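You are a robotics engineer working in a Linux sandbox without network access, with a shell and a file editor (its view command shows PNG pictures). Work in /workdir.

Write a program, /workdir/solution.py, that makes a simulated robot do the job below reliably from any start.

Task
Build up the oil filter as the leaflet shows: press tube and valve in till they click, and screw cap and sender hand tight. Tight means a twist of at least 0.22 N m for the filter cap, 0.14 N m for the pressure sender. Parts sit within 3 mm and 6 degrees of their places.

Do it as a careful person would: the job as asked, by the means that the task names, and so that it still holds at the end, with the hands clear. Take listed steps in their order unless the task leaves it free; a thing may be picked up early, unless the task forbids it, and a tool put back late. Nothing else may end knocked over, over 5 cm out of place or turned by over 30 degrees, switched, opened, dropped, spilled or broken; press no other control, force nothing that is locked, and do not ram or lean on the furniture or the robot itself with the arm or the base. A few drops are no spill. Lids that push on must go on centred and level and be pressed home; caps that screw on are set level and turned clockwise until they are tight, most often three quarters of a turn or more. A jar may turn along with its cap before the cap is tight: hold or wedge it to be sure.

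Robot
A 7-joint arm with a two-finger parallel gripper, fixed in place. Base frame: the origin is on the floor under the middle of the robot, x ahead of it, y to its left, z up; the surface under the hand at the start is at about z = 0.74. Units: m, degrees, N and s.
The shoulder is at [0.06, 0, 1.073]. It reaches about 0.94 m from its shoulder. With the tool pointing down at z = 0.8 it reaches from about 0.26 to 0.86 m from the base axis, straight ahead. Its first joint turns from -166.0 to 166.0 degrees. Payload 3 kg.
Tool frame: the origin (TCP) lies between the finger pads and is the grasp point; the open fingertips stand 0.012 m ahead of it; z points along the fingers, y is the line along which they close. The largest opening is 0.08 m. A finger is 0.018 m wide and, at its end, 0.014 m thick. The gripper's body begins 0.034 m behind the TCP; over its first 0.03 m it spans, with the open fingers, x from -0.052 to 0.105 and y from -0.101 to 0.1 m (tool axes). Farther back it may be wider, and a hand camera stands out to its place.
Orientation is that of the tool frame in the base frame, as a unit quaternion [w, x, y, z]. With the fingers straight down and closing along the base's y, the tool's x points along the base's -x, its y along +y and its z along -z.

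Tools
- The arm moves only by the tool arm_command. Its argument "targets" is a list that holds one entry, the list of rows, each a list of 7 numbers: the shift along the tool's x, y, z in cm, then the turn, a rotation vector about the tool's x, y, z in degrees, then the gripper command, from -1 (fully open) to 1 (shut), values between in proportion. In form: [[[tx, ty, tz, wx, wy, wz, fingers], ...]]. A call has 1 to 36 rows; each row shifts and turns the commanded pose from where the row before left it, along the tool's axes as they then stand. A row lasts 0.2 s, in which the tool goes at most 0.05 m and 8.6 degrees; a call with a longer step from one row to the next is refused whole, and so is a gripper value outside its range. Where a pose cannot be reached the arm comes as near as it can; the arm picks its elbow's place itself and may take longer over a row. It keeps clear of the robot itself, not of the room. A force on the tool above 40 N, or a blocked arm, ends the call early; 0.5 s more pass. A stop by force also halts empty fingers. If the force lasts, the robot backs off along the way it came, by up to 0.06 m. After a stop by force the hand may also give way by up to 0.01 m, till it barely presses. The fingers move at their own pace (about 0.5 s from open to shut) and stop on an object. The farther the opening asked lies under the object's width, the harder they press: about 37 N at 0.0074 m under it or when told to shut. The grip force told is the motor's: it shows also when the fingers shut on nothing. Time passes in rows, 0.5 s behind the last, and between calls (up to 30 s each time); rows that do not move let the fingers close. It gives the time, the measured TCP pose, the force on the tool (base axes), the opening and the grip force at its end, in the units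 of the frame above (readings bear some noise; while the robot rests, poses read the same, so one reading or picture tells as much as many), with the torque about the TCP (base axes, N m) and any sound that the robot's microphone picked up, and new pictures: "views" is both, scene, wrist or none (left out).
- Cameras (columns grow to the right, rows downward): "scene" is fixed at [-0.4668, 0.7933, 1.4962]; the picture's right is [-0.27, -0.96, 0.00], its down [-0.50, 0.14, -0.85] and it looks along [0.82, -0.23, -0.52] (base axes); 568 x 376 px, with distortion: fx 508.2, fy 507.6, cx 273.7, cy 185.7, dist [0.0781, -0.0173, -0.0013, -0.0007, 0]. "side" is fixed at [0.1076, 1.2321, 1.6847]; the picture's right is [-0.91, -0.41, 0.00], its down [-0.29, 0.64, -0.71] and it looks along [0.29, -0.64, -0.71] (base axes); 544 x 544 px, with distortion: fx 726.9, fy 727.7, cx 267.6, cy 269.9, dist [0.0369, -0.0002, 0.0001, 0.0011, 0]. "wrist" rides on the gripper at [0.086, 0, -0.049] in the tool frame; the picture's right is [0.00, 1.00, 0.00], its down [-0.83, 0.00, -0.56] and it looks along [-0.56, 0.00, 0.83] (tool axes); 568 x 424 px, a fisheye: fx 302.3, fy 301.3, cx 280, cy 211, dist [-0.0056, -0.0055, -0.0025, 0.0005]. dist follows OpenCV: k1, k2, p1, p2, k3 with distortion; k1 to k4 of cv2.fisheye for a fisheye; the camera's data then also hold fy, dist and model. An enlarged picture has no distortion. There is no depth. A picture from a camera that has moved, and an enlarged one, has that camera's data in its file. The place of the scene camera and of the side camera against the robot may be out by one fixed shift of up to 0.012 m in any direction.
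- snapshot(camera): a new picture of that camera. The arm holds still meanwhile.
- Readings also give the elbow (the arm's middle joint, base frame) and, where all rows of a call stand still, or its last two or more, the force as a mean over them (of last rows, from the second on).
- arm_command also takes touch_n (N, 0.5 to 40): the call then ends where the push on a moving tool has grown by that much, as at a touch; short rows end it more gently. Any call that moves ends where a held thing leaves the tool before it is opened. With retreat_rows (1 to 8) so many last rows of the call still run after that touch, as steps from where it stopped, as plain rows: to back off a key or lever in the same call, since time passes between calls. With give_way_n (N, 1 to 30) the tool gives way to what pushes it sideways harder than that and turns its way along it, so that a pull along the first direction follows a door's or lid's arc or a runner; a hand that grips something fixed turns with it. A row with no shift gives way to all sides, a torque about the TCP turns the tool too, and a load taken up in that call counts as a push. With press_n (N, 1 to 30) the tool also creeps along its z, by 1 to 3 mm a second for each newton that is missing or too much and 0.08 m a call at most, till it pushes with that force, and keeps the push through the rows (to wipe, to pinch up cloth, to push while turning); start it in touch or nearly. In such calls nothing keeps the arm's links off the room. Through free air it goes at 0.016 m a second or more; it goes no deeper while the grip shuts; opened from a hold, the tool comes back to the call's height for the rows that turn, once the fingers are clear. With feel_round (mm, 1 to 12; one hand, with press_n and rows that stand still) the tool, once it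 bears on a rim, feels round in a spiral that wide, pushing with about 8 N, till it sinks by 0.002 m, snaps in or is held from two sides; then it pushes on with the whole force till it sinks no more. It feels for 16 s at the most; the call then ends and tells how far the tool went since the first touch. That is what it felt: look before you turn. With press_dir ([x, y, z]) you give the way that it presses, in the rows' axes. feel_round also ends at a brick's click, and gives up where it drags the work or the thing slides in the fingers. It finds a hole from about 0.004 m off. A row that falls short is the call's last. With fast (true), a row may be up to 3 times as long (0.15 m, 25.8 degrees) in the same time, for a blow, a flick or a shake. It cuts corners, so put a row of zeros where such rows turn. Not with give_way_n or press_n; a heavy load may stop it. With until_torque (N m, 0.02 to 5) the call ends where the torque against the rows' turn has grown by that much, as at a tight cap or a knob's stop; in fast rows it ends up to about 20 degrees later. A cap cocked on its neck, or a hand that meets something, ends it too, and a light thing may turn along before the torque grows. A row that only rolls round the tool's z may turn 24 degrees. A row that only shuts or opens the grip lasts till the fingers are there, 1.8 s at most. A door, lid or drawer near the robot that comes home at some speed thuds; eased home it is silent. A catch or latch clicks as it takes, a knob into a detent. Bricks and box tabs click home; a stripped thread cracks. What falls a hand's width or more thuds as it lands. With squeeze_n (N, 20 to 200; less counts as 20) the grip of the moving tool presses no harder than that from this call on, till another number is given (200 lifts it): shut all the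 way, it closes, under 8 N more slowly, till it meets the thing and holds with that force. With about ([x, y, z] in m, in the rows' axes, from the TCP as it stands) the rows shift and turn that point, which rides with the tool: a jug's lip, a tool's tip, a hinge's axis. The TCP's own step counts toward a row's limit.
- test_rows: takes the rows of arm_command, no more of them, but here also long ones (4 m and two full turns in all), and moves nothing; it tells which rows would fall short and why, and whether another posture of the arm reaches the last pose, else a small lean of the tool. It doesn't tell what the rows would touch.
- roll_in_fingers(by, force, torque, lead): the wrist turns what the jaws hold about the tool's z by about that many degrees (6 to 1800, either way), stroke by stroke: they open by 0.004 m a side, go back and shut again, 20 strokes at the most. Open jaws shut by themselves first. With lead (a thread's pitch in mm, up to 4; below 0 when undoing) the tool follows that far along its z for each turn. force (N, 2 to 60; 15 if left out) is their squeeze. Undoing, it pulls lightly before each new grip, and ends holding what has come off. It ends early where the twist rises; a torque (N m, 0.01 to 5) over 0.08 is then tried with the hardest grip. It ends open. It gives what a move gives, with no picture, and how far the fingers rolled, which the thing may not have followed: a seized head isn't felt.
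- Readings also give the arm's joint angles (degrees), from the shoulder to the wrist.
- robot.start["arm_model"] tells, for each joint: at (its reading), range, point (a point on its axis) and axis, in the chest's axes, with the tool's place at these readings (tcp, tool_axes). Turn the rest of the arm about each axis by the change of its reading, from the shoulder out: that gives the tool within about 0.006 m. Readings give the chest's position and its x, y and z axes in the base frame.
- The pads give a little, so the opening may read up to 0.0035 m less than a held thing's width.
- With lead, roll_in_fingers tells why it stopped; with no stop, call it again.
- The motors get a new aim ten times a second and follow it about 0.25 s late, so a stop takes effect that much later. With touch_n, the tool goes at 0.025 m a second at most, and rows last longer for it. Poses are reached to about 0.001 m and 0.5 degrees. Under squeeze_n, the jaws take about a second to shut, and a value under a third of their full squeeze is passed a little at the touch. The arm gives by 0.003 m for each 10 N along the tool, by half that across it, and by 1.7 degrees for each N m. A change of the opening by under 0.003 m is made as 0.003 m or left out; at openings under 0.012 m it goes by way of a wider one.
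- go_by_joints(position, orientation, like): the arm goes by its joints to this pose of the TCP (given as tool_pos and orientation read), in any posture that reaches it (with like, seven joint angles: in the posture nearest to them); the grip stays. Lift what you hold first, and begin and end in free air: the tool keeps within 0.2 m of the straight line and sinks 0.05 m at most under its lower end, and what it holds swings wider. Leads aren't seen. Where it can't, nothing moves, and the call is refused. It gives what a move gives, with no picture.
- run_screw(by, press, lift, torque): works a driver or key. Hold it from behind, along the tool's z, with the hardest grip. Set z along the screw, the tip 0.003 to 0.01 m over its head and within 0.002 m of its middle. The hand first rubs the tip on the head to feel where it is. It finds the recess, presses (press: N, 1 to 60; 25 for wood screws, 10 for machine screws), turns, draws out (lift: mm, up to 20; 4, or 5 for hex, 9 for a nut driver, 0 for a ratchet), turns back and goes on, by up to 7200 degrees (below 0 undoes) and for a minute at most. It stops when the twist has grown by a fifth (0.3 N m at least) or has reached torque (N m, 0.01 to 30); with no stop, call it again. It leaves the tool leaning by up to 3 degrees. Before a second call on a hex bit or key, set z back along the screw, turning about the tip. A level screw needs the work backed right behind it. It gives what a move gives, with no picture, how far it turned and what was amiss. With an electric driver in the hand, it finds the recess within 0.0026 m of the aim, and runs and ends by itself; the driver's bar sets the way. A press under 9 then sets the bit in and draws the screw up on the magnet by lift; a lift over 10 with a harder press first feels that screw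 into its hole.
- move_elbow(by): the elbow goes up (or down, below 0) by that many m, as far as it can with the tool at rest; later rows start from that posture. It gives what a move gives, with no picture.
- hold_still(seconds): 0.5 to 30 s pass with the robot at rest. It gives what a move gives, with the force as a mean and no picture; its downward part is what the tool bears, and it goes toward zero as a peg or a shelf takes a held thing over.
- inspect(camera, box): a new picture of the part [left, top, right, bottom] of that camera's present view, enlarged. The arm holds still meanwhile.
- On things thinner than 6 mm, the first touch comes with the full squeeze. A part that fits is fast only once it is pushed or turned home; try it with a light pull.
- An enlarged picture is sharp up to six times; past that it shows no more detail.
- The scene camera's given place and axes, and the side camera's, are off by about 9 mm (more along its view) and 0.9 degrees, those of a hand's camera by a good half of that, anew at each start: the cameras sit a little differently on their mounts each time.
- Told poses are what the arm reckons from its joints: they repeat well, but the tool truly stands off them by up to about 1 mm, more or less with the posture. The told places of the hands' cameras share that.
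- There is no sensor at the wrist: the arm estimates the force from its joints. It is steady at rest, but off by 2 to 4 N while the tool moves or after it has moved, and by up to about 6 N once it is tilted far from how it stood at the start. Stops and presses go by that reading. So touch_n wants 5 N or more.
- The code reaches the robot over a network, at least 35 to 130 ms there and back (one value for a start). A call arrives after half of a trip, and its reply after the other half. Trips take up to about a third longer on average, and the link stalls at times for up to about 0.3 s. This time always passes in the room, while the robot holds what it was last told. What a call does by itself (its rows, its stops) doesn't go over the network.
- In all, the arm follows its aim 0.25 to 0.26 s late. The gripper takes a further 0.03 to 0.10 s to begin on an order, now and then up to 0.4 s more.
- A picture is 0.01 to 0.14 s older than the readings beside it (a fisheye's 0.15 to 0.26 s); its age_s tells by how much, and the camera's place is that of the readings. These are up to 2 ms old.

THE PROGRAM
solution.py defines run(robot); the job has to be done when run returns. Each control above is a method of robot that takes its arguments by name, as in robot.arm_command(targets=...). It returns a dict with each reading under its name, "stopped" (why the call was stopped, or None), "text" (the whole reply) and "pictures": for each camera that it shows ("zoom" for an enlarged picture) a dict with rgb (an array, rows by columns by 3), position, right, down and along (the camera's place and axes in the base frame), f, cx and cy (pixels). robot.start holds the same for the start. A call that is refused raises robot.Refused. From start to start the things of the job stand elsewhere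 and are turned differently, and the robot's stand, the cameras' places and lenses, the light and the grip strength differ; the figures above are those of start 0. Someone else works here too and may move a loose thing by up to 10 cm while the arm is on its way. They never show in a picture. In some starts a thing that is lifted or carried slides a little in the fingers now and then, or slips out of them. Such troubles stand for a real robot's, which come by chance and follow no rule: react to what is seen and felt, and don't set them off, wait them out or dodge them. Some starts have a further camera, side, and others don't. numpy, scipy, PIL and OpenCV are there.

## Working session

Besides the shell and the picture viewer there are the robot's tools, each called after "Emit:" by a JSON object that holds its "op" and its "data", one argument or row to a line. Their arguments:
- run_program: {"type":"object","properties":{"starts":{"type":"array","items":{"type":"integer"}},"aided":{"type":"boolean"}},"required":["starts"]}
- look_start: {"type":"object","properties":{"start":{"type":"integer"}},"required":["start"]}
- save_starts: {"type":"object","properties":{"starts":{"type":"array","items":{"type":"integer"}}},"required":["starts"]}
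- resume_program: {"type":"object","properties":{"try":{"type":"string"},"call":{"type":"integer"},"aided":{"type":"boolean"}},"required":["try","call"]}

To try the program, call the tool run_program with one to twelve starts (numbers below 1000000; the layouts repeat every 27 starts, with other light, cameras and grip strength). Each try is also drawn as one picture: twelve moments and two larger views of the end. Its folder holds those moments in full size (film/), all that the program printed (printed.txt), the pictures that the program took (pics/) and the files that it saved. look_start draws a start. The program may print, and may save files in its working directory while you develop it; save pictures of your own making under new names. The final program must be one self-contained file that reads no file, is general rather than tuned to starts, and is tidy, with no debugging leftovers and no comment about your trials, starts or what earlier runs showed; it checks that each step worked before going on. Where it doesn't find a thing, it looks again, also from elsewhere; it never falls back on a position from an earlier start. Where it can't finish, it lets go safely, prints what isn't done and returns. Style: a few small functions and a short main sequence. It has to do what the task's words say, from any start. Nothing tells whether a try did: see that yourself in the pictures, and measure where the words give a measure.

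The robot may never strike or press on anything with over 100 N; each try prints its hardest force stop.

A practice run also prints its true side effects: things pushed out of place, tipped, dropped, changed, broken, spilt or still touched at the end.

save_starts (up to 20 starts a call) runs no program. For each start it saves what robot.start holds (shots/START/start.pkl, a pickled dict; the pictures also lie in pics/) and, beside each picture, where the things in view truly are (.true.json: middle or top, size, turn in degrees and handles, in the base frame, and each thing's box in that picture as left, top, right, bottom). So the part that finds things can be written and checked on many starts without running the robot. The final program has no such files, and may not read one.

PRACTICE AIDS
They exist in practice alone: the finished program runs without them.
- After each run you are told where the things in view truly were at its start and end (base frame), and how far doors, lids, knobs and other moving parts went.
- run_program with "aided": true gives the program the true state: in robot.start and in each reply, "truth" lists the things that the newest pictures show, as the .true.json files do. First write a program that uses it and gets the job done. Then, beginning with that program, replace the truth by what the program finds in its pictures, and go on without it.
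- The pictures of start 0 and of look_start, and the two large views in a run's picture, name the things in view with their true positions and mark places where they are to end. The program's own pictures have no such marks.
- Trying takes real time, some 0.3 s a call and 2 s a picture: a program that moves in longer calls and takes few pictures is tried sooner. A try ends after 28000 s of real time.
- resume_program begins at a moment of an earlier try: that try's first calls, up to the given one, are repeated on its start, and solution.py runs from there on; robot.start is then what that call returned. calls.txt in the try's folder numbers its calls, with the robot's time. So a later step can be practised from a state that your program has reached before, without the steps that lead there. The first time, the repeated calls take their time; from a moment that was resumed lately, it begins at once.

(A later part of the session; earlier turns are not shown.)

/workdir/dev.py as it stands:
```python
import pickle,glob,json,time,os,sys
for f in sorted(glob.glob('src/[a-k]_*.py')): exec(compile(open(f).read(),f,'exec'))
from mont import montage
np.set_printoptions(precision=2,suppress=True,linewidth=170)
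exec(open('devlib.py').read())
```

Emit:
{"op": "run_program", "data": {
  "starts": [570,571,572,573,574,575,576,577,578,579,580,581]
}}

```text
start 570: the program ran to its end; ended at 988 s after 487 calls; force stops 0; side effects: none; picture: runs/066_start570/film.png
truly, at the start (base frame, m): filter element middle [0.374, 0.585, 0.771], turned -68.0 degrees; sealing ring middle [0.667, 0.335, 0.766], turned -45.0 degrees; centre tube middle [0.72, 0.422, 0.783], turned -45.0 degrees; bypass valve middle [0.784, 0.305, 0.751], turned -174.0 degrees; filter cap middle [0.53, 0.615, 0.773], turned -127.0 degrees; pressure sender middle [0.46, 0.366, 0.751], turned -8.0 degrees; slim relay middle [0.23, 0.716, 0.763], turned -45.0 degrees; cube relay middle [0.193, 0.753, 0.763], turned -45.0 degrees; cube relay middle [0.269, 0.756, 0.763], turned -45.0 degrees
truly, at the end (base frame, m): filter element middle [0.513, 0.492, 0.807], turned -82.0 degrees; sealing ring middle [0.512, 0.491, 0.782], turned 81.0 degrees; centre tube middle [0.512, 0.492, 0.803], turned -33.0 degrees; bypass valve middle [0.512, 0.492, 0.842], turned -151.0 degrees; filter cap middle [0.512, 0.492, 0.831], turned -26.0 degrees; pressure sender middle [0.569, 0.435, 0.79], turned -122.0 degrees; parts board middle [0.696, 0.364, 0.752], turned -45.0 degrees; leaflet middle [0.662, 0.751, 0.873], turned -44.0 degrees; slim relay middle [0.23, 0.716, 0.763], turned -45.0 degrees; cube relay middle [0.269, 0.756, 0.763], turned -45.0 degrees; fuse puller middle [0.309, 0.796, 0.765], turned -45.0 degrees
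the filter is built up

start 571: the program ran to its end; ended at 977 s after 426 calls; force stops 0; side effects: none; picture: runs/066_start571/film.png
truly, at the start (base frame, m): filter element middle [0.762, 0.066, 0.771], turned 148.0 degrees; sealing ring middle [0.53, -0.281, 0.766], turned -83.0 degrees; centre tube middle [0.625, -0.245, 0.783], turned -83.0 degrees; bypass valve middle [0.697, 0.047, 0.751], turned 6.0 degrees; filter cap middle [0.683, 0.171, 0.773], turned -99.0 degrees; pressure sender middle [0.63, 0.084, 0.751], turned -99.0 degrees; parts board middle [0.569, -0.276, 0.752], turned -83.0 degrees
truly, at the end (base frame, m): filter element middle [0.611, -0.015, 0.807], turned 142.0 degrees; sealing ring middle [0.61, -0.015, 0.782], turned -41.0 degrees; centre tube middle [0.61, -0.015, 0.803], turned -62.0 degrees; bypass valve middle [0.61, -0.015, 0.842], turned -69.0 degrees; filter cap middle [0.61, -0.015, 0.831], turned -25.0 degrees; pressure sender middle [0.61, -0.095, 0.79], turned -139.0 degrees; parts board middle [0.569, -0.276, 0.752], turned -83.0 degrees; leaflet middle [0.923, 0.02, 0.873], turned -92.0 degrees; slim relay middle [0.569, 0.344, 0.763], turned -90.0 degrees; cube relay middle [0.625, 0.344, 0.763], turned -90.0 degrees; fuse puller middle [0.681, 0.344, 0.765], turned -90.0 degrees
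the filter is built up

start 572: the program ran to its end; ended at 909 s after 412 calls; force stops 0; side effects: none; picture: runs/066_start572/film.png
truly, at the start (base frame, m): filter element middle [0.405, 0.444, 0.771], turned -66.0 degrees; sealing ring middle [0.629, 0.259, 0.766], turned -46.0 degrees; centre tube middle [0.684, 0.346, 0.783], turned -46.0 degrees; bypass valve middle [0.626, 0.548, 0.751], turned 170.0 degrees; filter cap middle [0.455, 0.579, 0.773], turned -171.0 degrees; pressure sender middle [0.584, 0.526, 0.751], turned -173.0 degrees; slim relay middle [0.265, 0.681, 0.763], turned -45.0 degrees
truly, at the end (base frame, m): filter element middle [0.548, 0.457, 0.807], turned -74.0 degrees; sealing ring middle [0.548, 0.456, 0.782], turned 9.0 degrees; centre tube middle [0.548, 0.456, 0.803], turned -34.0 degrees; bypass valve middle [0.548, 0.456, 0.842], turned -172.0 degrees; filter cap middle [0.548, 0.456, 0.831], turned -34.0 degrees; pressure sender middle [0.605, 0.4, 0.79], turned -137.0 degrees; parts board middle [0.658, 0.287, 0.752], turned -46.0 degrees; leaflet middle [0.792, 0.582, 0.873], turned -43.0 degrees; slim relay middle [0.265, 0.681, 0.763], turned -45.0 degrees; cube relay middle [0.305, 0.721, 0.763], turned -45.0 degrees; fuse puller middle [0.344, 0.76, 0.765], turned -45.0 degrees
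the filter is built up

start 573: the program ran to its end; ended at 1320 s after 549 calls; force stops 2, the hardest at 46 N; side effects: none; picture: runs/066_start573/film.png
truly, at the start (base frame, m): filter element middle [0.28, 0.53, 0.771], turned 56.0 degrees; sealing ring middle [0.569, 0.373, 0.766], turned -41.0 degrees; centre tube middle [0.616, 0.463, 0.783], turned -41.0 degrees; bypass valve middle [0.461, 0.581, 0.757], turned 163.0 degrees; filter cap middle [0.383, 0.75, 0.773], turned -109.0 degrees; pressure sender middle [0.429, 0.534, 0.757], turned -145.0 degrees; parts board middle [0.595, 0.403, 0.752], turned -41.0 degrees
truly, at the end (base frame, m): filter element middle [0.406, 0.598, 0.807], turned 49.0 degrees; sealing ring middle [0.406, 0.598, 0.782], turned -39.0 degrees; centre tube middle [0.406, 0.598, 0.803], turned -23.0 degrees; bypass valve middle [0.406, 0.598, 0.842], turned -138.0 degrees; filter cap middle [0.406, 0.598, 0.831], turned -41.0 degrees; pressure sender middle [0.463, 0.541, 0.79], turned 130.0 degrees; parts board middle [0.595, 0.402, 0.752], turned -41.0 degrees; leaflet middle [0.664, 0.752, 0.873], turned -36.0 degrees; slim relay middle [0.123, 0.822, 0.763], turned -45.0 degrees; cube relay middle [0.163, 0.862, 0.763], turned -45.0 degrees
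the filter is built up

start 574: the program ran to its end; ended at 1066 s after 500 calls; force stops 0; side effects: none; picture: runs/066_start574/film.png
truly, at the start (base frame, m): filter element middle [0.403, 0.433, 0.771], turned 127.0 degrees; sealing ring middle [0.681, 0.3, 0.766], turned -52.0 degrees; centre tube middle [0.745, 0.38, 0.783], turned -52.0 degrees; bypass valve middle [0.501, 0.322, 0.751], turned 5.0 degrees; filter cap middle [0.587, 0.597, 0.773], turned -117.0 degrees; pressure sender middle [0.669, 0.555, 0.751], turned -74.0 degrees
truly, at the end (base frame, m): filter element middle [0.513, 0.492, 0.807], turned 123.0 degrees; sealing ring middle [0.512, 0.491, 0.782], turned 37.0 degrees; centre tube middle [0.512, 0.492, 0.803], turned -35.0 degrees; bypass valve middle [0.512, 0.492, 0.842], turned 12.0 degrees; filter cap middle [0.512, 0.492, 0.831], turned -38.0 degrees; pressure sender middle [0.569, 0.435, 0.79], turned -163.0 degrees; parts board middle [0.713, 0.325, 0.752], turned -52.0 degrees; leaflet middle [0.755, 0.706, 0.873], turned -45.0 degrees; slim relay middle [0.23, 0.716, 0.763], turned -45.0 degrees; cube relay middle [0.269, 0.756, 0.763], turned -45.0 degrees; fuse puller middle [0.309, 0.796, 0.765], turned -45.0 degrees
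the filter is built up

start 575: the program ran to its end; ended at 982 s after 438 calls; force stops 0; side effects: none; picture: runs/066_start575/film.png
truly, at the start (base frame, m): filter element middle [0.346, 0.788, 0.771], turned 114.0 degrees; sealing ring middle [0.576, 0.373, 0.766], turned -60.0 degrees; centre tube middle [0.65, 0.443, 0.783], turned -60.0 degrees; bypass valve middle [0.48, 0.503, 0.757], turned -168.0 degrees; filter cap middle [0.333, 0.658, 0.773], turned -75.0 degrees; pressure sender middle [0.496, 0.619, 0.751], turned 27.0 degrees; slim relay middle [0.124, 0.752, 0.763], turned -45.0 degrees; cube relay middle [0.087, 0.788, 0.763], turned -45.0 degrees; cube relay middle [0.163, 0.791, 0.763], turned -45.0 degrees
truly, at the end (base frame, m): filter element middle [0.407, 0.527, 0.807], turned 129.0 degrees; sealing ring middle [0.407, 0.527, 0.782], turned -97.0 degrees; centre tube middle [0.407, 0.527, 0.803], turned -44.0 degrees; bypass valve middle [0.407, 0.527, 0.842], turned -140.0 degrees; filter cap middle [0.407, 0.527, 0.831], turned -30.0 degrees; pressure sender middle [0.463, 0.47, 0.79], turned -120.0 degrees; parts board middle [0.611, 0.393, 0.752], turned -60.0 degrees; leaflet middle [0.62, 0.727, 0.873], turned -43.0 degrees; slim relay middle [0.124, 0.752, 0.763], turned -45.0 degrees; cube relay middle [0.163, 0.791, 0.763], turned -45.0 degrees; fuse puller middle [0.203, 0.831, 0.765], turned -45.0 degrees
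the filter is built up

start 576: the program ran to its end; ended at 898 s after 409 calls; force stops 0; side effects: none; picture: runs/066_start576/film.png
truly, at the start (base frame, m): filter element middle [0.385, 0.614, 0.771], turned -112.0 degrees; sealing ring middle [0.601, 0.274, 0.766], turned -40.0 degrees; centre tube middle [0.646, 0.365, 0.783], turned -40.0 degrees; bypass valve middle [0.489, 0.588, 0.751], turned 74.0 degrees; filter cap middle [0.628, 0.493, 0.773], turned -53.0 degrees; pressure sender middle [0.438, 0.27, 0.751], turned 25.0 degrees
truly, at the end (base frame, m): filter element middle [0.442, 0.492, 0.807], turned -122.0 degrees; sealing ring middle [0.442, 0.492, 0.782], turned 84.0 degrees; centre tube middle [0.442, 0.492, 0.803], turned 56.0 degrees; bypass valve middle [0.442, 0.492, 0.842], turned 102.0 degrees; filter cap middle [0.442, 0.492, 0.831], turned -32.0 degrees; pressure sender middle [0.498, 0.435, 0.79], turned -122.0 degrees; parts board middle [0.626, 0.303, 0.752], turned -40.0 degrees; leaflet middle [0.698, 0.675, 0.873], turned -46.0 degrees; slim relay middle [0.159, 0.716, 0.763], turned -45.0 degrees; cube relay middle [0.198, 0.756, 0.763], turned -45.0 degrees; fuse puller middle [0.238, 0.796, 0.765], turned -45.0 degrees
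centre tube: it slipped out of the fingers
the filter is built up

start 577: the program ran to its end; ended at 1392 s after 612 calls; force stops 0; side effects: none; picture: runs/066_start577/film.png
truly, at the start (base frame, m): filter element middle [0.353, 0.745, 0.771], turned 125.0 degrees; sealing ring middle [0.687, 0.33, 0.766], turned -13.0 degrees; centre tube middle [0.686, 0.432, 0.783], turned -13.0 degrees; bypass valve middle [0.485, 0.424, 0.751], turned -41.0 degrees; filter cap middle [0.457, 0.713, 0.773], turned 80.0 degrees; pressure sender middle [0.618, 0.47, 0.751], turned -59.0 degrees
truly, at the end (base frame, m): filter element middle [0.512, 0.562, 0.807], turned 96.0 degrees; sealing ring middle [0.512, 0.562, 0.782], turned 36.0 degrees; centre tube middle [0.512, 0.562, 0.803], turned 3.0 degrees; bypass valve middle [0.512, 0.562, 0.842], turned -33.0 degrees; filter cap middle [0.512, 0.562, 0.831], turned -13.0 degrees; pressure sender middle [0.569, 0.506, 0.79], turned -153.0 degrees; parts board middle [0.696, 0.369, 0.752], turned -13.0 degrees; leaflet middle [0.755, 0.777, 0.873], turned -45.0 degrees; slim relay middle [0.229, 0.787, 0.763], turned -45.0 degrees; cube relay middle [0.269, 0.827, 0.763], turned -45.0 degrees; fuse puller middle [0.309, 0.866, 0.765], turned -45.0 degrees
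the filter is built up

start 578: the program ran to its end; ended at 904 s after 395 calls; force stops 0; side effects: none; picture: runs/066_start578/film.png
truly, at the start (base frame, m): filter element middle [0.487, 0.343, 0.771], turned -24.0 degrees; sealing ring middle [0.667, 0.335, 0.766], turned -45.0 degrees; centre tube middle [0.72, 0.422, 0.783], turned -45.0 degrees; bypass valve middle [0.573, 0.331, 0.751], turned 4.0 degrees; filter cap middle [0.446, 0.615, 0.773], turned 43.0 degrees; pressure sender middle [0.794, 0.311, 0.751], turned -166.0 degrees
truly, at the end (base frame, m): filter element middle [0.513, 0.492, 0.807], turned -16.0 degrees; sealing ring middle [0.513, 0.492, 0.782], turned 30.0 degrees; centre tube middle [0.512, 0.492, 0.803], turned -35.0 degrees; bypass valve middle [0.512, 0.492, 0.842], turned 17.0 degrees; filter cap middle [0.512, 0.492, 0.831], turned 139.0 degrees; pressure sender middle [0.569, 0.435, 0.79], turned -173.0 degrees; parts board middle [0.696, 0.364, 0.752], turned -45.0 degrees; leaflet middle [0.704, 0.679, 0.873], turned -34.0 degrees; slim relay middle [0.23, 0.716, 0.763], turned -45.0 degrees; cube relay middle [0.269, 0.756, 0.763], turned -45.0 degrees; fuse puller middle [0.309, 0.796, 0.765], turned -45.0 degrees
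centre tube: it is no longer where it was
the filter is built up

start 579: the program ran to its end; ended at 976 s after 461 calls; force stops 0; side effects: none; picture: runs/066_start579/film.png
truly, at the start (base frame, m): filter element middle [0.495, 0.756, 0.771], turned 130.0 degrees; sealing ring middle [0.526, 0.235, 0.766], turned -23.0 degrees; centre tube middle [0.542, 0.335, 0.783], turned -23.0 degrees; bypass valve middle [0.574, 0.502, 0.751], turned 169.0 degrees; filter cap middle [0.306, 0.645, 0.773], turned -2.0 degrees; pressure sender middle [0.379, 0.448, 0.752], turned -78.0 degrees; slim relay middle [0.159, 0.716, 0.763], turned -45.0 degrees; cube relay middle [0.122, 0.753, 0.763], turned -45.0 degrees; cube relay middle [0.198, 0.756, 0.763], turned -45.0 degrees
truly, at the end (base frame, m): filter element middle [0.442, 0.492, 0.807], turned 142.0 degrees; sealing ring middle [0.442, 0.492, 0.782], turned 64.0 degrees; centre tube middle [0.442, 0.492, 0.803], turned -8.0 degrees; bypass valve middle [0.442, 0.492, 0.842], turned 174.0 degrees; filter cap middle [0.442, 0.492, 0.831], turned -8.0 degrees; pressure sender middle [0.498, 0.435, 0.79], turned 71.0 degrees; parts board middle [0.541, 0.271, 0.752], turned -23.0 degrees; leaflet middle [0.719, 0.572, 0.873], turned -51.0 degrees; slim relay middle [0.159, 0.716, 0.763], turned -45.0 degrees; cube relay middle [0.198, 0.756, 0.763], turned -45.0 degrees; fuse puller middle [0.238, 0.796, 0.765], turned -45.0 degrees
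the filter is built up

start 580: the program ran to its end; ended at 909 s after 432 calls; force stops 1, the hardest at 40 N; side effects: none; picture: runs/066_start580/film.png
truly, at the start (base frame, m): filter element middle [0.718, 0.02, 0.771], turned -179.0 degrees; sealing ring middle [0.57, -0.288, 0.766], turned -64.0 degrees; centre tube middle [0.649, -0.223, 0.783], turned -64.0 degrees; bypass valve middle [0.733, -0.294, 0.751], turned -80.0 degrees; filter cap middle [0.673, 0.187, 0.773], turned -144.0 degrees; pressure sender middle [0.505, 0.1, 0.751], turned 86.0 degrees; slim relay middle [0.569, 0.344, 0.763], turned -90.0 degrees; cube relay middle [0.569, 0.396, 0.763], turned -90.0 degrees; cube relay middle [0.625, 0.344, 0.763], turned -90.0 degrees; slim relay middle [0.625, 0.396, 0.763], turned -90.0 degrees; relay carrier middle [0.625, 0.37, 0.748], turned -90.0 degrees; fuse puller middle [0.681, 0.344, 0.765], turned -90.0 degrees; cube relay middle [0.681, 0.396, 0.763], turned -90.0 degrees
truly, at the end (base frame, m): filter element middle [0.61, -0.015, 0.807], turned -172.0 degrees; centre tube middle [0.61, -0.015, 0.803], turned -47.0 degrees; bypass valve middle [0.61, -0.015, 0.842], turned -59.0 degrees; filter cap middle [0.61, -0.015, 0.831], turned -25.0 degrees; pressure sender middle [0.61, -0.095, 0.79], turned -158.0 degrees; parts board middle [0.606, -0.271, 0.752], turned -64.0 degrees; leaflet middle [0.934, -0.035, 0.873], turned -90.0 degrees; slim relay middle [0.569, 0.344, 0.763], turned -90.0 degrees; cube relay middle [0.625, 0.344, 0.763], turned -90.0 degrees; fuse puller middle [0.681, 0.344, 0.765], turned -90.0 degrees
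the filter is built up

start 581: the program ran to its end; ended at 843 s after 405 calls; force stops 0; side effects: none; picture: runs/066_start581/film.png
truly, at the start (base frame, m): filter element middle [0.492, 0.661, 0.771], turned -105.0 degrees; sealing ring middle [0.542, 0.402, 0.766], turned -48.0 degrees; centre tube middle [0.599, 0.486, 0.783], turned -48.0 degrees; bypass valve middle [0.613, 0.58, 0.751], turned 102.0 degrees; filter cap middle [0.272, 0.755, 0.773], turned -134.0 degrees; pressure sender middle [0.647, 0.535, 0.751], turned -17.0 degrees
truly, at the end (base frame, m): filter element middle [0.406, 0.598, 0.807], turned -111.0 degrees; sealing ring middle [0.406, 0.597, 0.782], turned 25.0 degrees; centre tube middle [0.407, 0.598, 0.803], turned -31.0 degrees; bypass valve middle [0.407, 0.598, 0.842], turned 113.0 degrees; filter cap middle [0.407, 0.598, 0.831], turned -18.0 degrees; pressure sender middle [0.463, 0.541, 0.79], turned -121.0 degrees; parts board middle [0.572, 0.428, 0.752], turned -48.0 degrees; leaflet middle [0.65, 0.812, 0.873], turned -45.0 degrees; slim relay middle [0.124, 0.822, 0.763], turned -45.0 degrees; cube relay middle [0.163, 0.862, 0.763], turned -45.0 degrees
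the filter is built up
```

View /workdir/runs/066_start580/film.png

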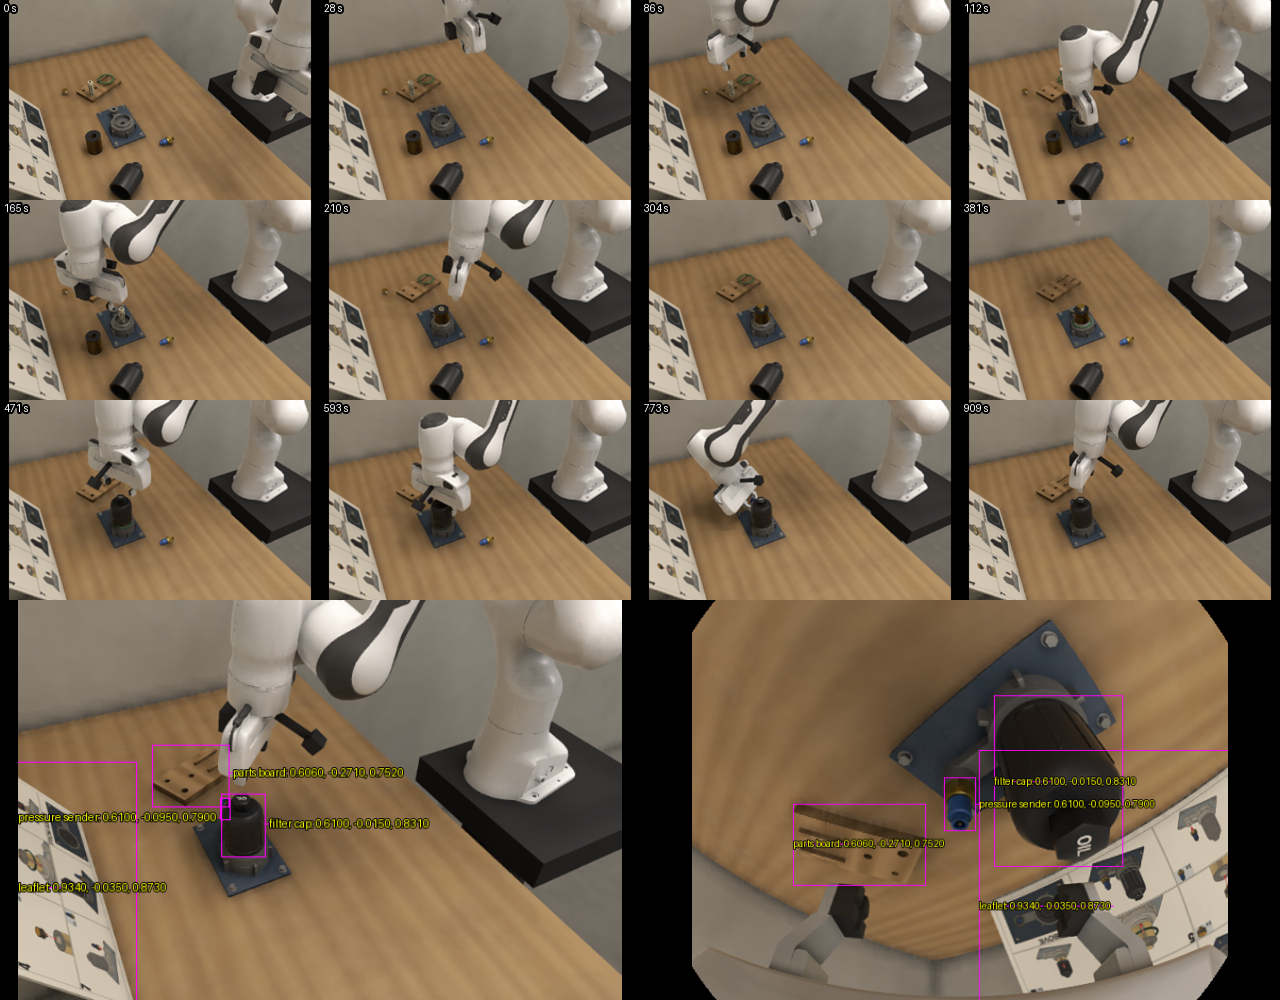

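```bash
cd /workdir && for s in 573 580; do echo == $s; grep -n -i "force\b.*stop\|stopped\|above 40\|N)" runs/066_start$s/calls.txt | head -20; done; head -5 runs/066_start580/calls.txt; ls runs/066_start580; ls runs/066_start580/pics | grep png | wc -l; cat x22.py; df -h /workdir | tail -1
```

```text
== 573
== 580
1 0.1 s snapshot
2 4.2 s go_by_joints
3 4.3 s snapshot
4 7.8 s go_by_joints
5 7.9 s inspect
calls.txt
film
film.png
pics
printed.txt
solution.py
87
exec(open('dev.py').read())
P=Pics('058_start544',Pose([0.61,-0.015,0.74],turn(Z,-90))); print(P.housing.p,bearing(P.housing.R[:,0]))
b=P.bench(544)
for p in (TUBE,ELEMENT,VALVE): b.places[p]=b.seat(p)
class A:
    def grip(s,o): pass
pairs=[(246,249),(260,262),(274,276),(287,289),(300,302),(314,316),(327,329),(340,342),(353,355),(366,368)]
ims=[]
for a in pairs:
    V=[P.view(i) for i in a]; close_views=lambda *x: V
    st=see_on_seat(A(),b,RING); print(a,st and np.array(st)*1e3, st and bearing(b.places[RING].z), st and angle_between(b.places[RING].z,Z))
    ims+=[cv2.resize(flip(v.rgb[...,::-1]),(400,400)) for v in V]
cv2.imwrite('v/a.png',np.vstack([np.hstack(ims[0:4]),np.hstack(ims[4:8]),np.hstack(ims[16:20])]))
/dev/vda        252G  4.3G   77G   6% /
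```

```bash
cd /workdir && awk '$2>330 && $2<420' runs/066_start580/calls.txt | grep -n "inspect\|snapshot"; ls runs/066_start580/pics | grep png | tr '\n' ' '; cat devlib.py | sed -n 1,80p
```

```text
3:157 339.5 s inspect
11:165 351.9 s inspect
13:167 353.1 s inspect
15:169 355.3 s inspect
19:173 358.9 s inspect
23:177 365.6 s inspect
25:179 368.9 s inspect
28:182 377.4 s snapshot
30:184 379.2 s snapshot
32:186 380.8 s snapshot
34:188 382.4 s snapshot
36:190 398.5 s inspect
38:192 401.3 s inspect
41:195 413.7 s inspect
000_scene.png 000_side.png 000_wrist.png 001_wrist.png 003_wrist.png 006_zoom.png 008_zoom.png 011_zoom.png 013_zoom.png 016_zoom.png 029_wrist.png 031_wrist.png 034_wrist.png 036_wrist.png 039_zoom.png 041_zoom.png 045_zoom.png 055_zoom.png 057_zoom.png 060_zoom.png 076_zoom.png 078_zoom.png 082_wrist.png 084_wrist.png 086_wrist.png 088_wrist.png 091_zoom.png 093_zoom.png 096_zoom.png 106_zoom.png 108_zoom.png 110_zoom.png 118_zoom.png 120_zoom.png 124_wrist.png 126_wrist.png 128_wrist.png 130_wrist.png 134_zoom.png 136_zoom.png 140_zoom.png 148_zoom.png 151_zoom.png 153_zoom.png 164_zoom.png 166_zoom.png 169_wrist.png 171_wrist.png 173_wrist.png 176_wrist.png 179_zoom.png 181_zoom.png 184_zoom.png 193_zoom.png 195_zoom.png 197_zoom.png 201_zoom.png 206_zoom.png 208_zoom.png 211_wrist.png 213_wrist.png 216_wrist.png 218_wrist.png 220_zoom.png 223_zoom.png 226_zoom.png 239_zoom.png 241_zoom.png 243_zoom.png 252_zoom.png 254_zoom.png 324_zoom.png 326_zoom.png 330_wrist.png 332_wrist.png 334_wrist.png 336_wrist.png 339_zoom.png 341_zoom.png 348_zoom.png 361_zoom.png 363_zoom.png 365_zoom.png 374_zoom.png 376_zoom.png 476_zoom.png 478_zoom.png def table_of(rgb):
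    t=tones(rgb).reshape(-1,3); return np.median(t[t[:,1]+t[:,2]>0.35],axis=0)
def draw(view,items,scale=2,im=None,col=(0,0,255),others=()):
    if im is None: im=cv2.resize(view.rgb[...,::-1],None,fx=scale,fy=scale,interpolation=cv2.INTER_CUBIC)
    for shape,pose in items:
        P,T=visible_edges(shape,pose,view,others)
        for u in view.pixels(pose@P):
            cv2.circle(im,tuple(int(round(c*8)) for c in (u+0.5)*scale-0.5),6,col,-1,cv2.LINE_AA,3)
    return im
def flip(im): return im[::-1,::-1].copy()
def startview(s):
    d=pickle.load(open(f'shots/{s}/start.pkl','rb')); p=d['pictures']['wrist']
    return View(p,d['tool_pos'],0.08,CAMERA,table_of(p['rgb']))
PAL=dict(wood=(90,130,170),white=(255,255,255),grey=(130,130,130),black=(20,20,20),navy=(130,50,0),blue=(255,150,0),green=(0,255,0),cream=(255,150,255),amber=(0,230,255),brown=(0,0,200),spring=(200,255,200))
def classes(v): return np.uint8(v.colours@np.array([PAL[k] for k in COLOURS]))
def truths(s):
    th={}
    for f in glob.glob(f'shots/{s%27}/pics/*.true.json'):
        for t in json.load(open(f))['things']: th[t['name']]=t
    return th
def backproject(view,uv,z):
    from scipy.optimize import least_squares
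    c=view.camera; g=c.p+c.z*(z-c.p[2])/c.z[2]
    r=least_squares(lambda x:view.pixels(np.r_[x,z])-uv,g[:2]); return np.r_[r.x,z]
H0=Pose([0.44139,0.49112,0.73955],turn(Z,-44.44))
M0=CAMERA.nudged(np.array([-4.38,-3.92,1.86,-3.41,4.92,-7.43])*MM)
def debug(*a): print(*[round(float(x),3) if isinstance(x,(float,np.floating)) else x for x in a])
def load(path):
    D=pickle.load(open(path+'/log.pkl','rb'))
    D['views']=[(d['tag'],View(d['cam'],d['p'],d['w'],Pose(*d['mount']),d['table'])) for d in D['views']]
    return D
class FakeRobot:
    def __init__(s,k): s.start=pickle.load(open(f'shots/{k%27}/start.pkl','rb')); s.start.setdefault('stopped',None); s.start.setdefault('text','')
def survey_of(s):
    run=glob.glob(f'runs/03[34]_start{s}')[-1]; D=load(run)
    if os.path.exists(run+'/cal.pkl'): H,M=[Pose(*a) for a in pickle.load(open(run+'/cal.pkl','rb'))]
    else: H=Pose(*D['housing']); v=D['views'][-1][1]; M=v.tool.inv@v.camera
    V=[v for t,v in D['views'] if t=='overview']
    for v in V: v.camera=v.tool@M
    return H,M,V

def oldlog(path):
    L=pickle.load(open(path+'/log.pkl','rb')); T=startview(0).table
    return [(d['tag'],View(d['cam'],d['p'],round(d['w'],3),M0,T)) for d in L]
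FREE=np.diag([.005,.005,.003,.05,.05,.05])

BYNAME={p.name:p for p in PARTS}; BYNAME.update(housing=HOUSING,board=BOARD)
class Log:
    def __init__(s,run):
        s.path=glob.glob(f'runs/{run}')[0] if not os.path.exists(run) else run
        s.L=pickle.load(open(s.path+'/log.pkl','rb'))['views']
    def view(s,i,mount=None):
        d=s.L[i]; cam=dict(d['cam']); cam['rgb']=cv2.imdecode(cam['rgb'],1)
        return View(cam,d['p'],d['w'],mount or Pose(*d['mount']),d['table'])
    def places(s,i): return {BYNAME[k]:Pose(*p) for k,p in s.L[i]['places'].items()}
    def held(s,i): return Pose(*s.L[i]['held'])
    def load(s,i): return BYNAME.get(s.L[i]['load'])
    def bench(s,i):
        b=Bench.__new__(Bench); b.moves=0; b.misses=[]; b.stands={}; b.places=s.places(i); b.height=b.places[HOUSING].p[2]; b.clutter=s.L[i].get('clutter',np.zeros((0,3)))
        b.bounds=ConvexHull(s.L[i].get('bounds',np.array([[-2,-2],[2,-2],[2,2],[-2,2.]]))); b.top=ConvexHull(s.L[i].get('top',circle(b.places[HOUSING].p,0.01)[0][:,:2])); return b
    def show(s,i,scale=1):
        v=s.view(i); items=[(k,p) for k,p in s.places(i).items() if k is not s.load(i)]
        if s.load(i): items.append((s.load(i),v.tool@s.held(i)))
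        im=None
        for k,p in items: im=draw(v,[(k,p)],scale,im,others=[o for o in items if o[0] is not k])
        return flip(im if im is not None else draw(v,[],scale))
def err(*a): return ''
def why(arm,b,tool,op,cloud):
    q=arm.kin.posture(tool)
    return f"palm {min(b.gap(PALM,tool.shifted(h*Z),cloud) for h in (0,.02,.04,.06))*1e3:.0f} fing {min(b.gap(fingers(op),tool.shifted(h*Z),cloud) for h in (0,.02,.04,.06))*1e3:.1f} "+('noIK' if q is None else f"m {arm.kin.margin(q):.0f} arm {b.arm_room(arm.kin.chain(q)[1],cloud)*1e3:.0f}")

def angle_between(a, b):
    return float(np.degrees(np.arccos(np.clip(unit(a) @ unit(b), -1, 1))))

class Pics:
    """Views of a tidy run, from its saved pictures."""
    def __init__(s,run,housing):
        s.d=f'runs/{run}/pics/'; s.mount=CAMERA
        s.names=sorted(f[:-4] for f in os.listdir(s.d) if f.endswith('.png') and ('wrist' in f or 'zoom' in f))
        seen=tones(cv2.imread(s.d+'000_wrist.png')[...,::-1]).reshape(-1,3); w=seen[:,1]+seen[:,2]
```

```bash
cd /workdir && python - <<'E'
import cv2,numpy as np
d='runs/066_start580/pics/'
ims=[cv2.resize(cv2.imread(d+f'{i}_zoom.png')[::-1,::-1],(500,500)) for i in (206,208,252,254)]
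cv2.imwrite('v/a.png',np.vstack([np.hstack(ims[:2]),np.hstack(ims[2:])]))
E
```

```text
(no output)
```

View /workdir/v/a.png

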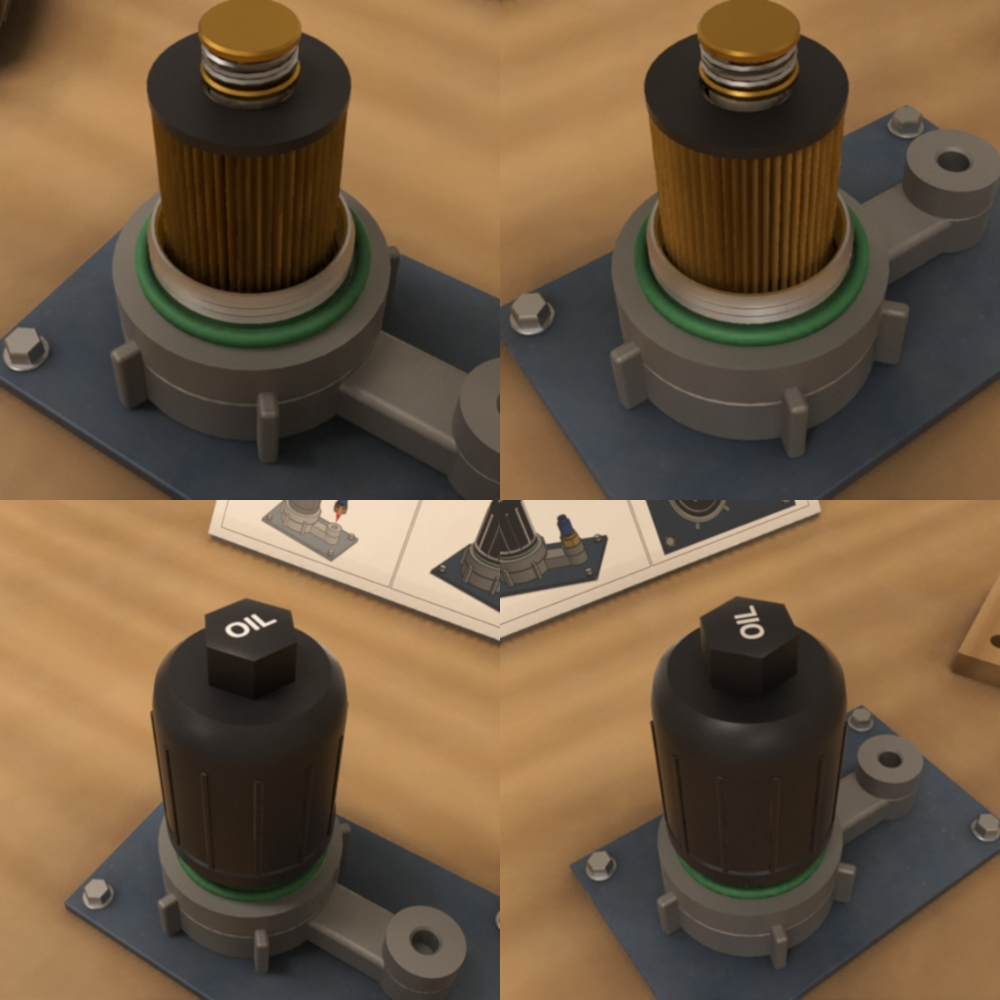

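View /workdir/runs/066_start573/film.png

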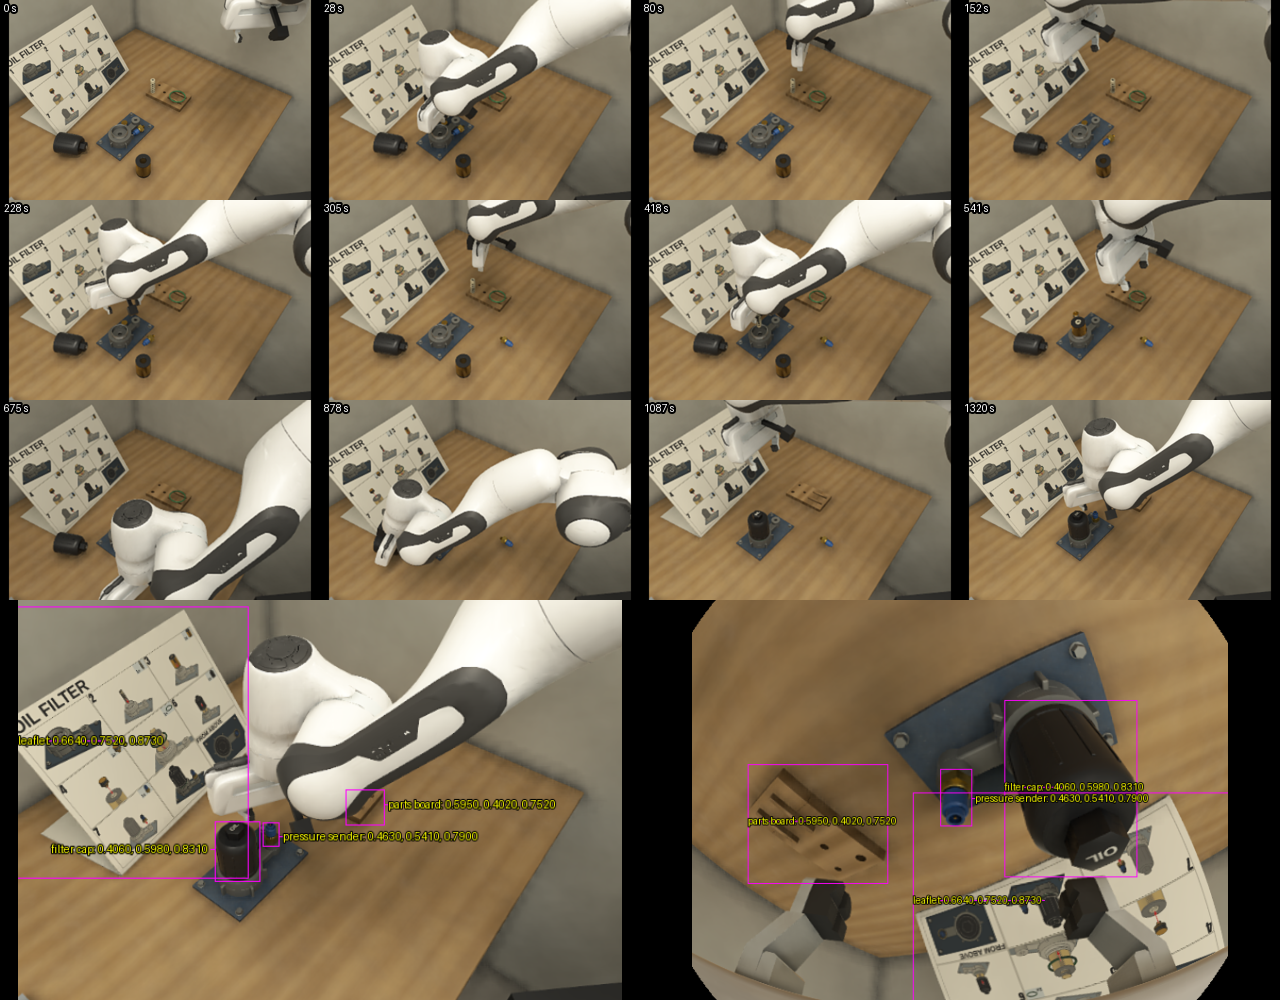

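```bash
cd /workdir && cat runs/066_start573/printed.txt; awk '{printf "%s:%s:%s ", $1,$2,substr($4,1,4)}' runs/066_start573/calls.txt | cut -c1-5200; echo; sed -n 1,113p src/f_arm.py
```

```text
the filter is built up
1:0.1:snap 2:4.0:go_b 3:4.2:snap 4:7.4:go_b 5:7.5:insp 6:11.0:go_b 7:11.2:insp 8:16.3:go_b 9:16.4:insp 10:19.6:go_b 11:19.8:insp 12:21.9:go_b 13:22.0:insp 14:26.8:arm_ 15:28.2:go_b 16:31.2:arm_ 17:33.4:arm_ 18:35.2:arm_ 19:36.5:arm_ 20:38.1:arm_ 21:39.4:arm_ 22:40.9:go_b 23:41.0:snap 24:43.4:go_b 25:43.6:snap 26:46.5:go_b 27:46.6:snap 28:48.3:go_b 29:48.4:snap 30:80.3:go_b 31:80.4:insp 32:83.1:go_b 33:83.2:insp 34:88.4:go_b 35:88.5:insp 36:91.1:go_b 37:91.2:insp 38:100.8:go_b 39:100.9:insp 40:103.5:go_b 41:103.6:insp 42:132.0:arm_ 43:133.2:go_b 44:136.2:arm_ 45:138.1:arm_ 46:144.2:arm_ 47:145.8:arm_ 48:147.6:arm_ 49:149.7:go_b 50:149.8:snap 51:151.7:go_b 52:151.8:snap 53:154.1:go_b 54:154.2:snap 55:155.7:go_b 56:155.8:snap 57:187.7:go_b 58:187.8:insp 59:190.5:go_b 60:190.7:insp 61:196.0:go_b 62:196.1:insp 63:198.7:go_b 64:198.8:insp 65:210.4:go_b 66:210.6:insp 67:213.2:go_b 68:213.3:insp 69:228.3:arm_ 70:231.7:go_b 71:234.8:go_b 72:234.9:insp 73:236.8:arm_ 74:239.8:arm_ 75:241.4:arm_ 76:243.3:arm_ 77:244.5:arm_ 78:246.1:arm_ 79:250.2:go_b 80:253.8:go_b 81:256.8:arm_ 82:258.8:arm_ 83:260.2:arm_ 84:261.8:arm_ 85:263.2:arm_ 86:265.4:go_b 87:267.2:go_b 88:267.3:snap 89:269.0:go_b 90:269.2:snap 91:271.4:go_b 92:271.6:snap 93:273.1:go_b 94:273.2:snap 95:304.9:go_b 96:305.2:insp 97:307.8:go_b 98:308.0:insp 99:315.8:go_b 100:315.9:insp 101:318.5:go_b 102:318.7:insp 103:341.6:arm_ 104:343.6:go_b 105:346.6:arm_ 106:349.0:arm_ 107:355.2:arm_ 108:356.9:arm_ 109:358.5:arm_ 110:360.6:go_b 111:360.8:snap 112:362.6:go_b 113:362.8:snap 114:365.0:go_b 115:365.1:snap 116:366.8:go_b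 117:366.9:snap 118:396.5:go_b 119:396.6:insp 120:399.2:go_b 121:399.4:insp 122:403.1:arm_ 123:404.8:go_b 124:404.9:insp 125:406.7:arm_ 126:409.7:arm_ 127:411.3:arm_ 128:413.1:arm_ 129:414.4:arm_ 130:416.0:arm_ 131:418.2:go_b 132:418.3:insp 133:420.3:arm_ 134:420.4:insp 135:422.8:arm_ 136:422.9:insp 137:424.2:arm_ 138:426.3:arm_ 139:428.1:arm_ 140:430.0:arm_ 141:431.4:arm_ 142:432.4:arm_ 143:433.9:arm_ 144:435.7:arm_ 145:437.1:arm_ 146:439.1:go_b 147:439.2:insp 148:442.4:go_b 149:442.5:insp 150:445.1:arm_ 151:447.2:go_b 152:447.4:snap 153:449.1:go_b 154:449.2:snap 155:451.6:go_b 156:451.7:snap 157:453.2:go_b 158:453.4:snap 159:485.5:go_b 160:485.6:insp 161:488.2:go_b 162:488.4:insp 163:491.7:arm_ 164:493.4:go_b 165:493.6:insp 166:495.2:arm_ 167:498.1:arm_ 168:499.8:arm_ 169:501.4:arm_ 170:502.6:arm_ 171:504.3:arm_ 172:506.1:go_b 173:506.9:arm_ 174:507.9:arm_ 175:508.1:insp 176:509.3:arm_ 177:509.5:insp 178:511.4:arm_ 179:511.5:insp 180:512.8:arm_ 181:518.7:arm_ 182:520.1:arm_ 183:522.1:arm_ 184:523.5:arm_ 185:525.5:go_b 186:525.6:insp 187:528.6:go_b 188:528.7:insp 189:531.8:arm_ 190:533.7:go_b 191:533.8:snap 192:535.8:go_b 193:535.9:snap 194:538.1:go_b 195:538.3:snap 196:540.5:go_b 197:540.7:snap 198:567.2:go_b 199:568.6:go_b 200:568.7:insp 201:571.3:go_b 202:571.4:insp 203:580.2:go_b 204:580.3:insp 205:582.9:go_b 206:583.0:insp 207:600.7:arm_ 208:604.9:go_b 209:605.0:insp 210:606.8:arm_ 211:609.8:arm_ 212:611.4:arm_ 213:613.0:arm_ 214:614.2:arm_ 215:615.9:arm_ 216:617.4:arm_ 217:618.2:arm_ 218:621.6:go_b 219:622.6:arm_ 220:623.6:arm_ 221:626.6:arm_ 222:628.6:arm_ 223:630.0:arm_ 224:631.6:arm_ 225:633.0:arm_ 226:634.7:go_b 227:634.8:snap 228:636.5:go_b 229:636.6:snap 230:638.9:go_b 231:639.0:snap 232:640.5:go_b 233:640.7:snap 234:663.1:go_b 235:664.5:go_b 236:664.6:insp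 237:667.3:go_b 238:667.4:insp 239:674.7:arm_ 240:676.3:go_b 241:676.4:insp 242:677.9:arm_ 243:680.9:arm_ 244:682.5:arm_ 245:684.2:arm_ 246:685.4:arm_ 247:687.0:arm_ 248:688.8:arm_ 249:689.7:arm_ 250:691.6:go_b 251:693.6:go_b 252:694.7:arm_ 253:695.7:arm_ 254:695.8:insp 255:697.1:arm_ 256:697.2:insp 257:699.1:arm_ 258:699.2:insp 259:700.5:arm_ 260:702.6:arm_ 261:704.4:arm_ 262:706.2:arm_ 263:708.1:arm_ 264:709.9:arm_ 265:711.4:arm_ 266:712.4:arm_ 267:713.9:arm_ 268:715.7:arm_ 269:717.1:arm_ 270:719.2:go_b 271:721.1:go_b 272:721.2:insp 273:724.3:go_b 274:724.4:insp 275:730.5:arm_ 276:732.4:go_b 277:735.4:arm_ 278:737.5:arm_ 279:739.3:arm_ 280:741.1:arm_ 281:742.9:arm_ 282:744.8:arm_ 283:746.1:arm_ 284:747.9:arm_ 285:749.5:arm_ 286:751.4:go_b 287:751.5:insp 288:754.5:go_b 289:754.6:insp 290:757.1:arm_ 291:759.0:go_b 292:759.1:snap 293:760.9:go_b 294:761.0:snap 295:763.3:go_b 296:763.5:snap 297:764.9:go_b 298:765.0:snap 299:778.1:go_b 300:778.3:insp 301:780.9:go_b 302:781.0:insp 303:790.5:arm_ 304:792.6:go_b 305:792.7:insp 306:794.5:arm_ 307:797.5:arm_ 308:799.1:arm_ 309:800.7:arm_ 310:802.0:arm_ 311:803.6:arm_ 312:806.1:go_b 313:806.3:insp 314:807.6:arm_ 315:807.8:insp 316:810.6:arm_ 317:810.7:insp 318:812.0:arm_ 319:813.1:arm_ 320:814.5:arm_ 321:814.6:insp 322:816.7:arm_ 323:818.3:arm_ 324:822.4:go_b 325:822.6:insp 326:825.6:go_b 327:825.7:insp 328:831.6:arm_ 329:833.6:go_b 330:833.7:snap 331:835.4:go_b 332:835.5:snap 333:837.8:go_b 334:838.0:snap 335:840.2:go_b 336:840.3:snap 337:854.4:go_b 338:855.9:go_b 339:856.1:insp 340:858.8:go_b 341:858.9:insp 342:866.2:arm_ 343:869.0:go_b 344:869.1:insp 345:870.7:arm_ 346:873.7:arm_ 347:875.3:arm_ 348:877.1:arm_ 349:878.3:arm_ 350:880.0:arm_ 351:882.5:go_b 352:884.2:go_b 353:886.0:arm_ 354:887.1:arm_ 355:887.2:insp 356:888.7:arm_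 357:888.8:



# ---------------------------------------------------------------- the arm

ROW_UNITS = np.repeat([100, 180 / np.pi], 3)
SWING = np.radians([60, 40, 60, 50, 60, 50, 180])


class Arm:
    """The robot's controls. pose is where the tool is, aim where it has been told to be;
    load is the part that it carries, hold how that was taken, and held its pose in the tool's frame;
    open_catches counts the clicks that are still to be heard."""

    def __init__(self, robot):
        self.robot, self.kin = robot, Kinematics(robot.start)
        self.lens, self.mount, self.opening = robot.start["pictures"]["wrist"], CAMERA, OPEN
        seen = tones(self.lens["rgb"]).reshape(-1, 3)
        warmth = seen[:, 1] + seen[:, 2]
        self.table = np.median(seen[warmth > np.percentile(warmth, 97) - 0.25], axis=0)
        self.load, self.hold, self.held, self.open_catches = None, None, None, 0
        self.note(robot.start)
        self.aim = self.pose

    def note(self, reply):
        w, x, y, z = reply["orientation"]
        self.pose = Pose(reply["tool_pos"], Rotation.from_quat([x, y, z, w]).as_matrix())
        self.q, self.width = np.radians(reply["joint angles"]), reply["width"]
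        self.force, self.torque = np.array(reply["force"]), np.array(reply["wrist_torque"])
        self.stopped = reply["stopped"]
        self.listen(reply)

    def listen(self, reply):
        for sound in re.findall("snap|click|pop", str(reply.get("heard"))):
            self.open_catches = max(0, self.open_catches + (1 if sound == "pop" else -1))

    def order(self, control, **arguments):
        try:
            self.note(control(**arguments))
        except self.robot.Refused as refusal:
            self.aim = self.pose
            raise NoWay(f"a move was refused: {refusal}") from refusal

    def follow(self, poses, **options):
        """Leads the tool through the poses, one a row, till they end or it is stopped."""
        rows = []
        for pose in poses:
            row = np.round((self.aim.step_to(pose).reshape(2, 3) @ self.aim.R).ravel() * ROW_UNITS, 2)
            self.aim = self.aim @ Pose().nudged(row / ROW_UNITS)
            rows.append([*row.tolist(), float(np.clip(1 - 2 * self.opening / OPEN, -1, 1))])
        for i in range(0, len(rows), 36):
            self.order(self.robot.arm_command, targets=[rows[i:i + 36]], **options)
            if self.stopped:
                break
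        if self.stopped or "press_n" in options:
            self.aim = self.pose

    def line(self, goal, pace=0.03, spin=7.0, rest=0, **options):
        """Moves the tool straight to the goal, by at most pace (m) and spin (degrees) a row."""
        whole = self.aim.step_to(goal)
        count = int(max(np.linalg.norm(whole[:3]) / pace, np.degrees(np.linalg.norm(whole[3:])) / spin)) + 1
        self.follow([self.aim.nudged(whole * k / count) for k in range(1, count + 1)] + [goal] * rest, **options)

    def shift(self, by, pace=0.03, **options):
        self.line(self.aim.shifted(by), pace, **options)

    def swing(self, goal, q):
        """Moves by the joints to the goal, in the posture q. A stage that is refused is gone in short rows."""
        stages = np.linspace(self.q, q, int(np.abs((q - self.q) / SWING).max()) + 2)[1:]
        for pose, stage in zip([self.kin.chain(stage)[0] for stage in stages[:-1]] + [goal], stages):
            x, y, z, w = Rotation.from_matrix(pose.R).as_quat().tolist()
            try:
                self.order(self.robot.go_by_joints, position=pose.p.tolist(), orientation=[w, x, y, z],
                           like=np.degrees(stage).tolist())
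            except NoWay:
                debug("REFUSED", np.degrees(self.q), np.degrees(stage), self.pose.p, pose.p, len(stages))
                steps = np.linspace(self.q, stage, int(np.degrees(np.abs(stage - self.q).sum()) / 2.5) + 2)
                self.follow([self.kin.chain(step)[0] for step in steps[1:-1]] + [pose])
                debug("ROWS", np.degrees(self.q), self.pose.p, self.stopped)
            self.aim = self.pose if self.stopped else pose
            if self.stopped:
                break

    def grip(self, opening, squeeze=200):
        self.opening = opening
        self.follow([self.aim] * 3, squeeze_n=squeeze)

    def press(self, force, along=(0, 0, 0), **options):
        """Presses down with this force, while sliding along."""
        steps = np.linspace(np.zeros(3), along, int(np.linalg.norm(along) / (4 * MM)) + 6)
        down = (-self.aim.R[2]).tolist()
        self.follow([self.aim.shifted(step) for step in steps], press_n=force, press_dir=down, **options)

    def ease_off(self):
        """Lifts the tool till it no longer presses down."""
        for _ in range(4):
            if self.force[2] > 3:
                self.shift(self.force[2] * 0.4 * MM * Z, 3 * MM, rest=1)
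        self.aim = self.pose

    def look(self, at=None, radius=None):
        """A picture of the hand's camera: all that it sees, or enlarged round a point."""
        if at is None:
            reply = self.robot.snapshot(camera="wrist")
        else:
            seen = (self.pose @ self.mount).inv @ at
            middle = lens_pixels(self.lens, seen)
            half = max(45, self.lens["f"] * np.arctan2(radius, np.linalg.norm(seen)))
            size = np.array(self.lens["rgb"].shape[1::-1])
            box = np.r_[np.clip(middle - half, 0, size - 20), np.clip(middle + half, 20, size)]
            reply = self.robot.inspect(camera="wrist", box=box.round().astype(int).tolist())
        self.listen(reply)
        picture = reply["pictures"]["wrist" if at is None else "zoom"]
        return View(picture, self.pose.p, round(self.width, 3), self.mount, self.table)
```

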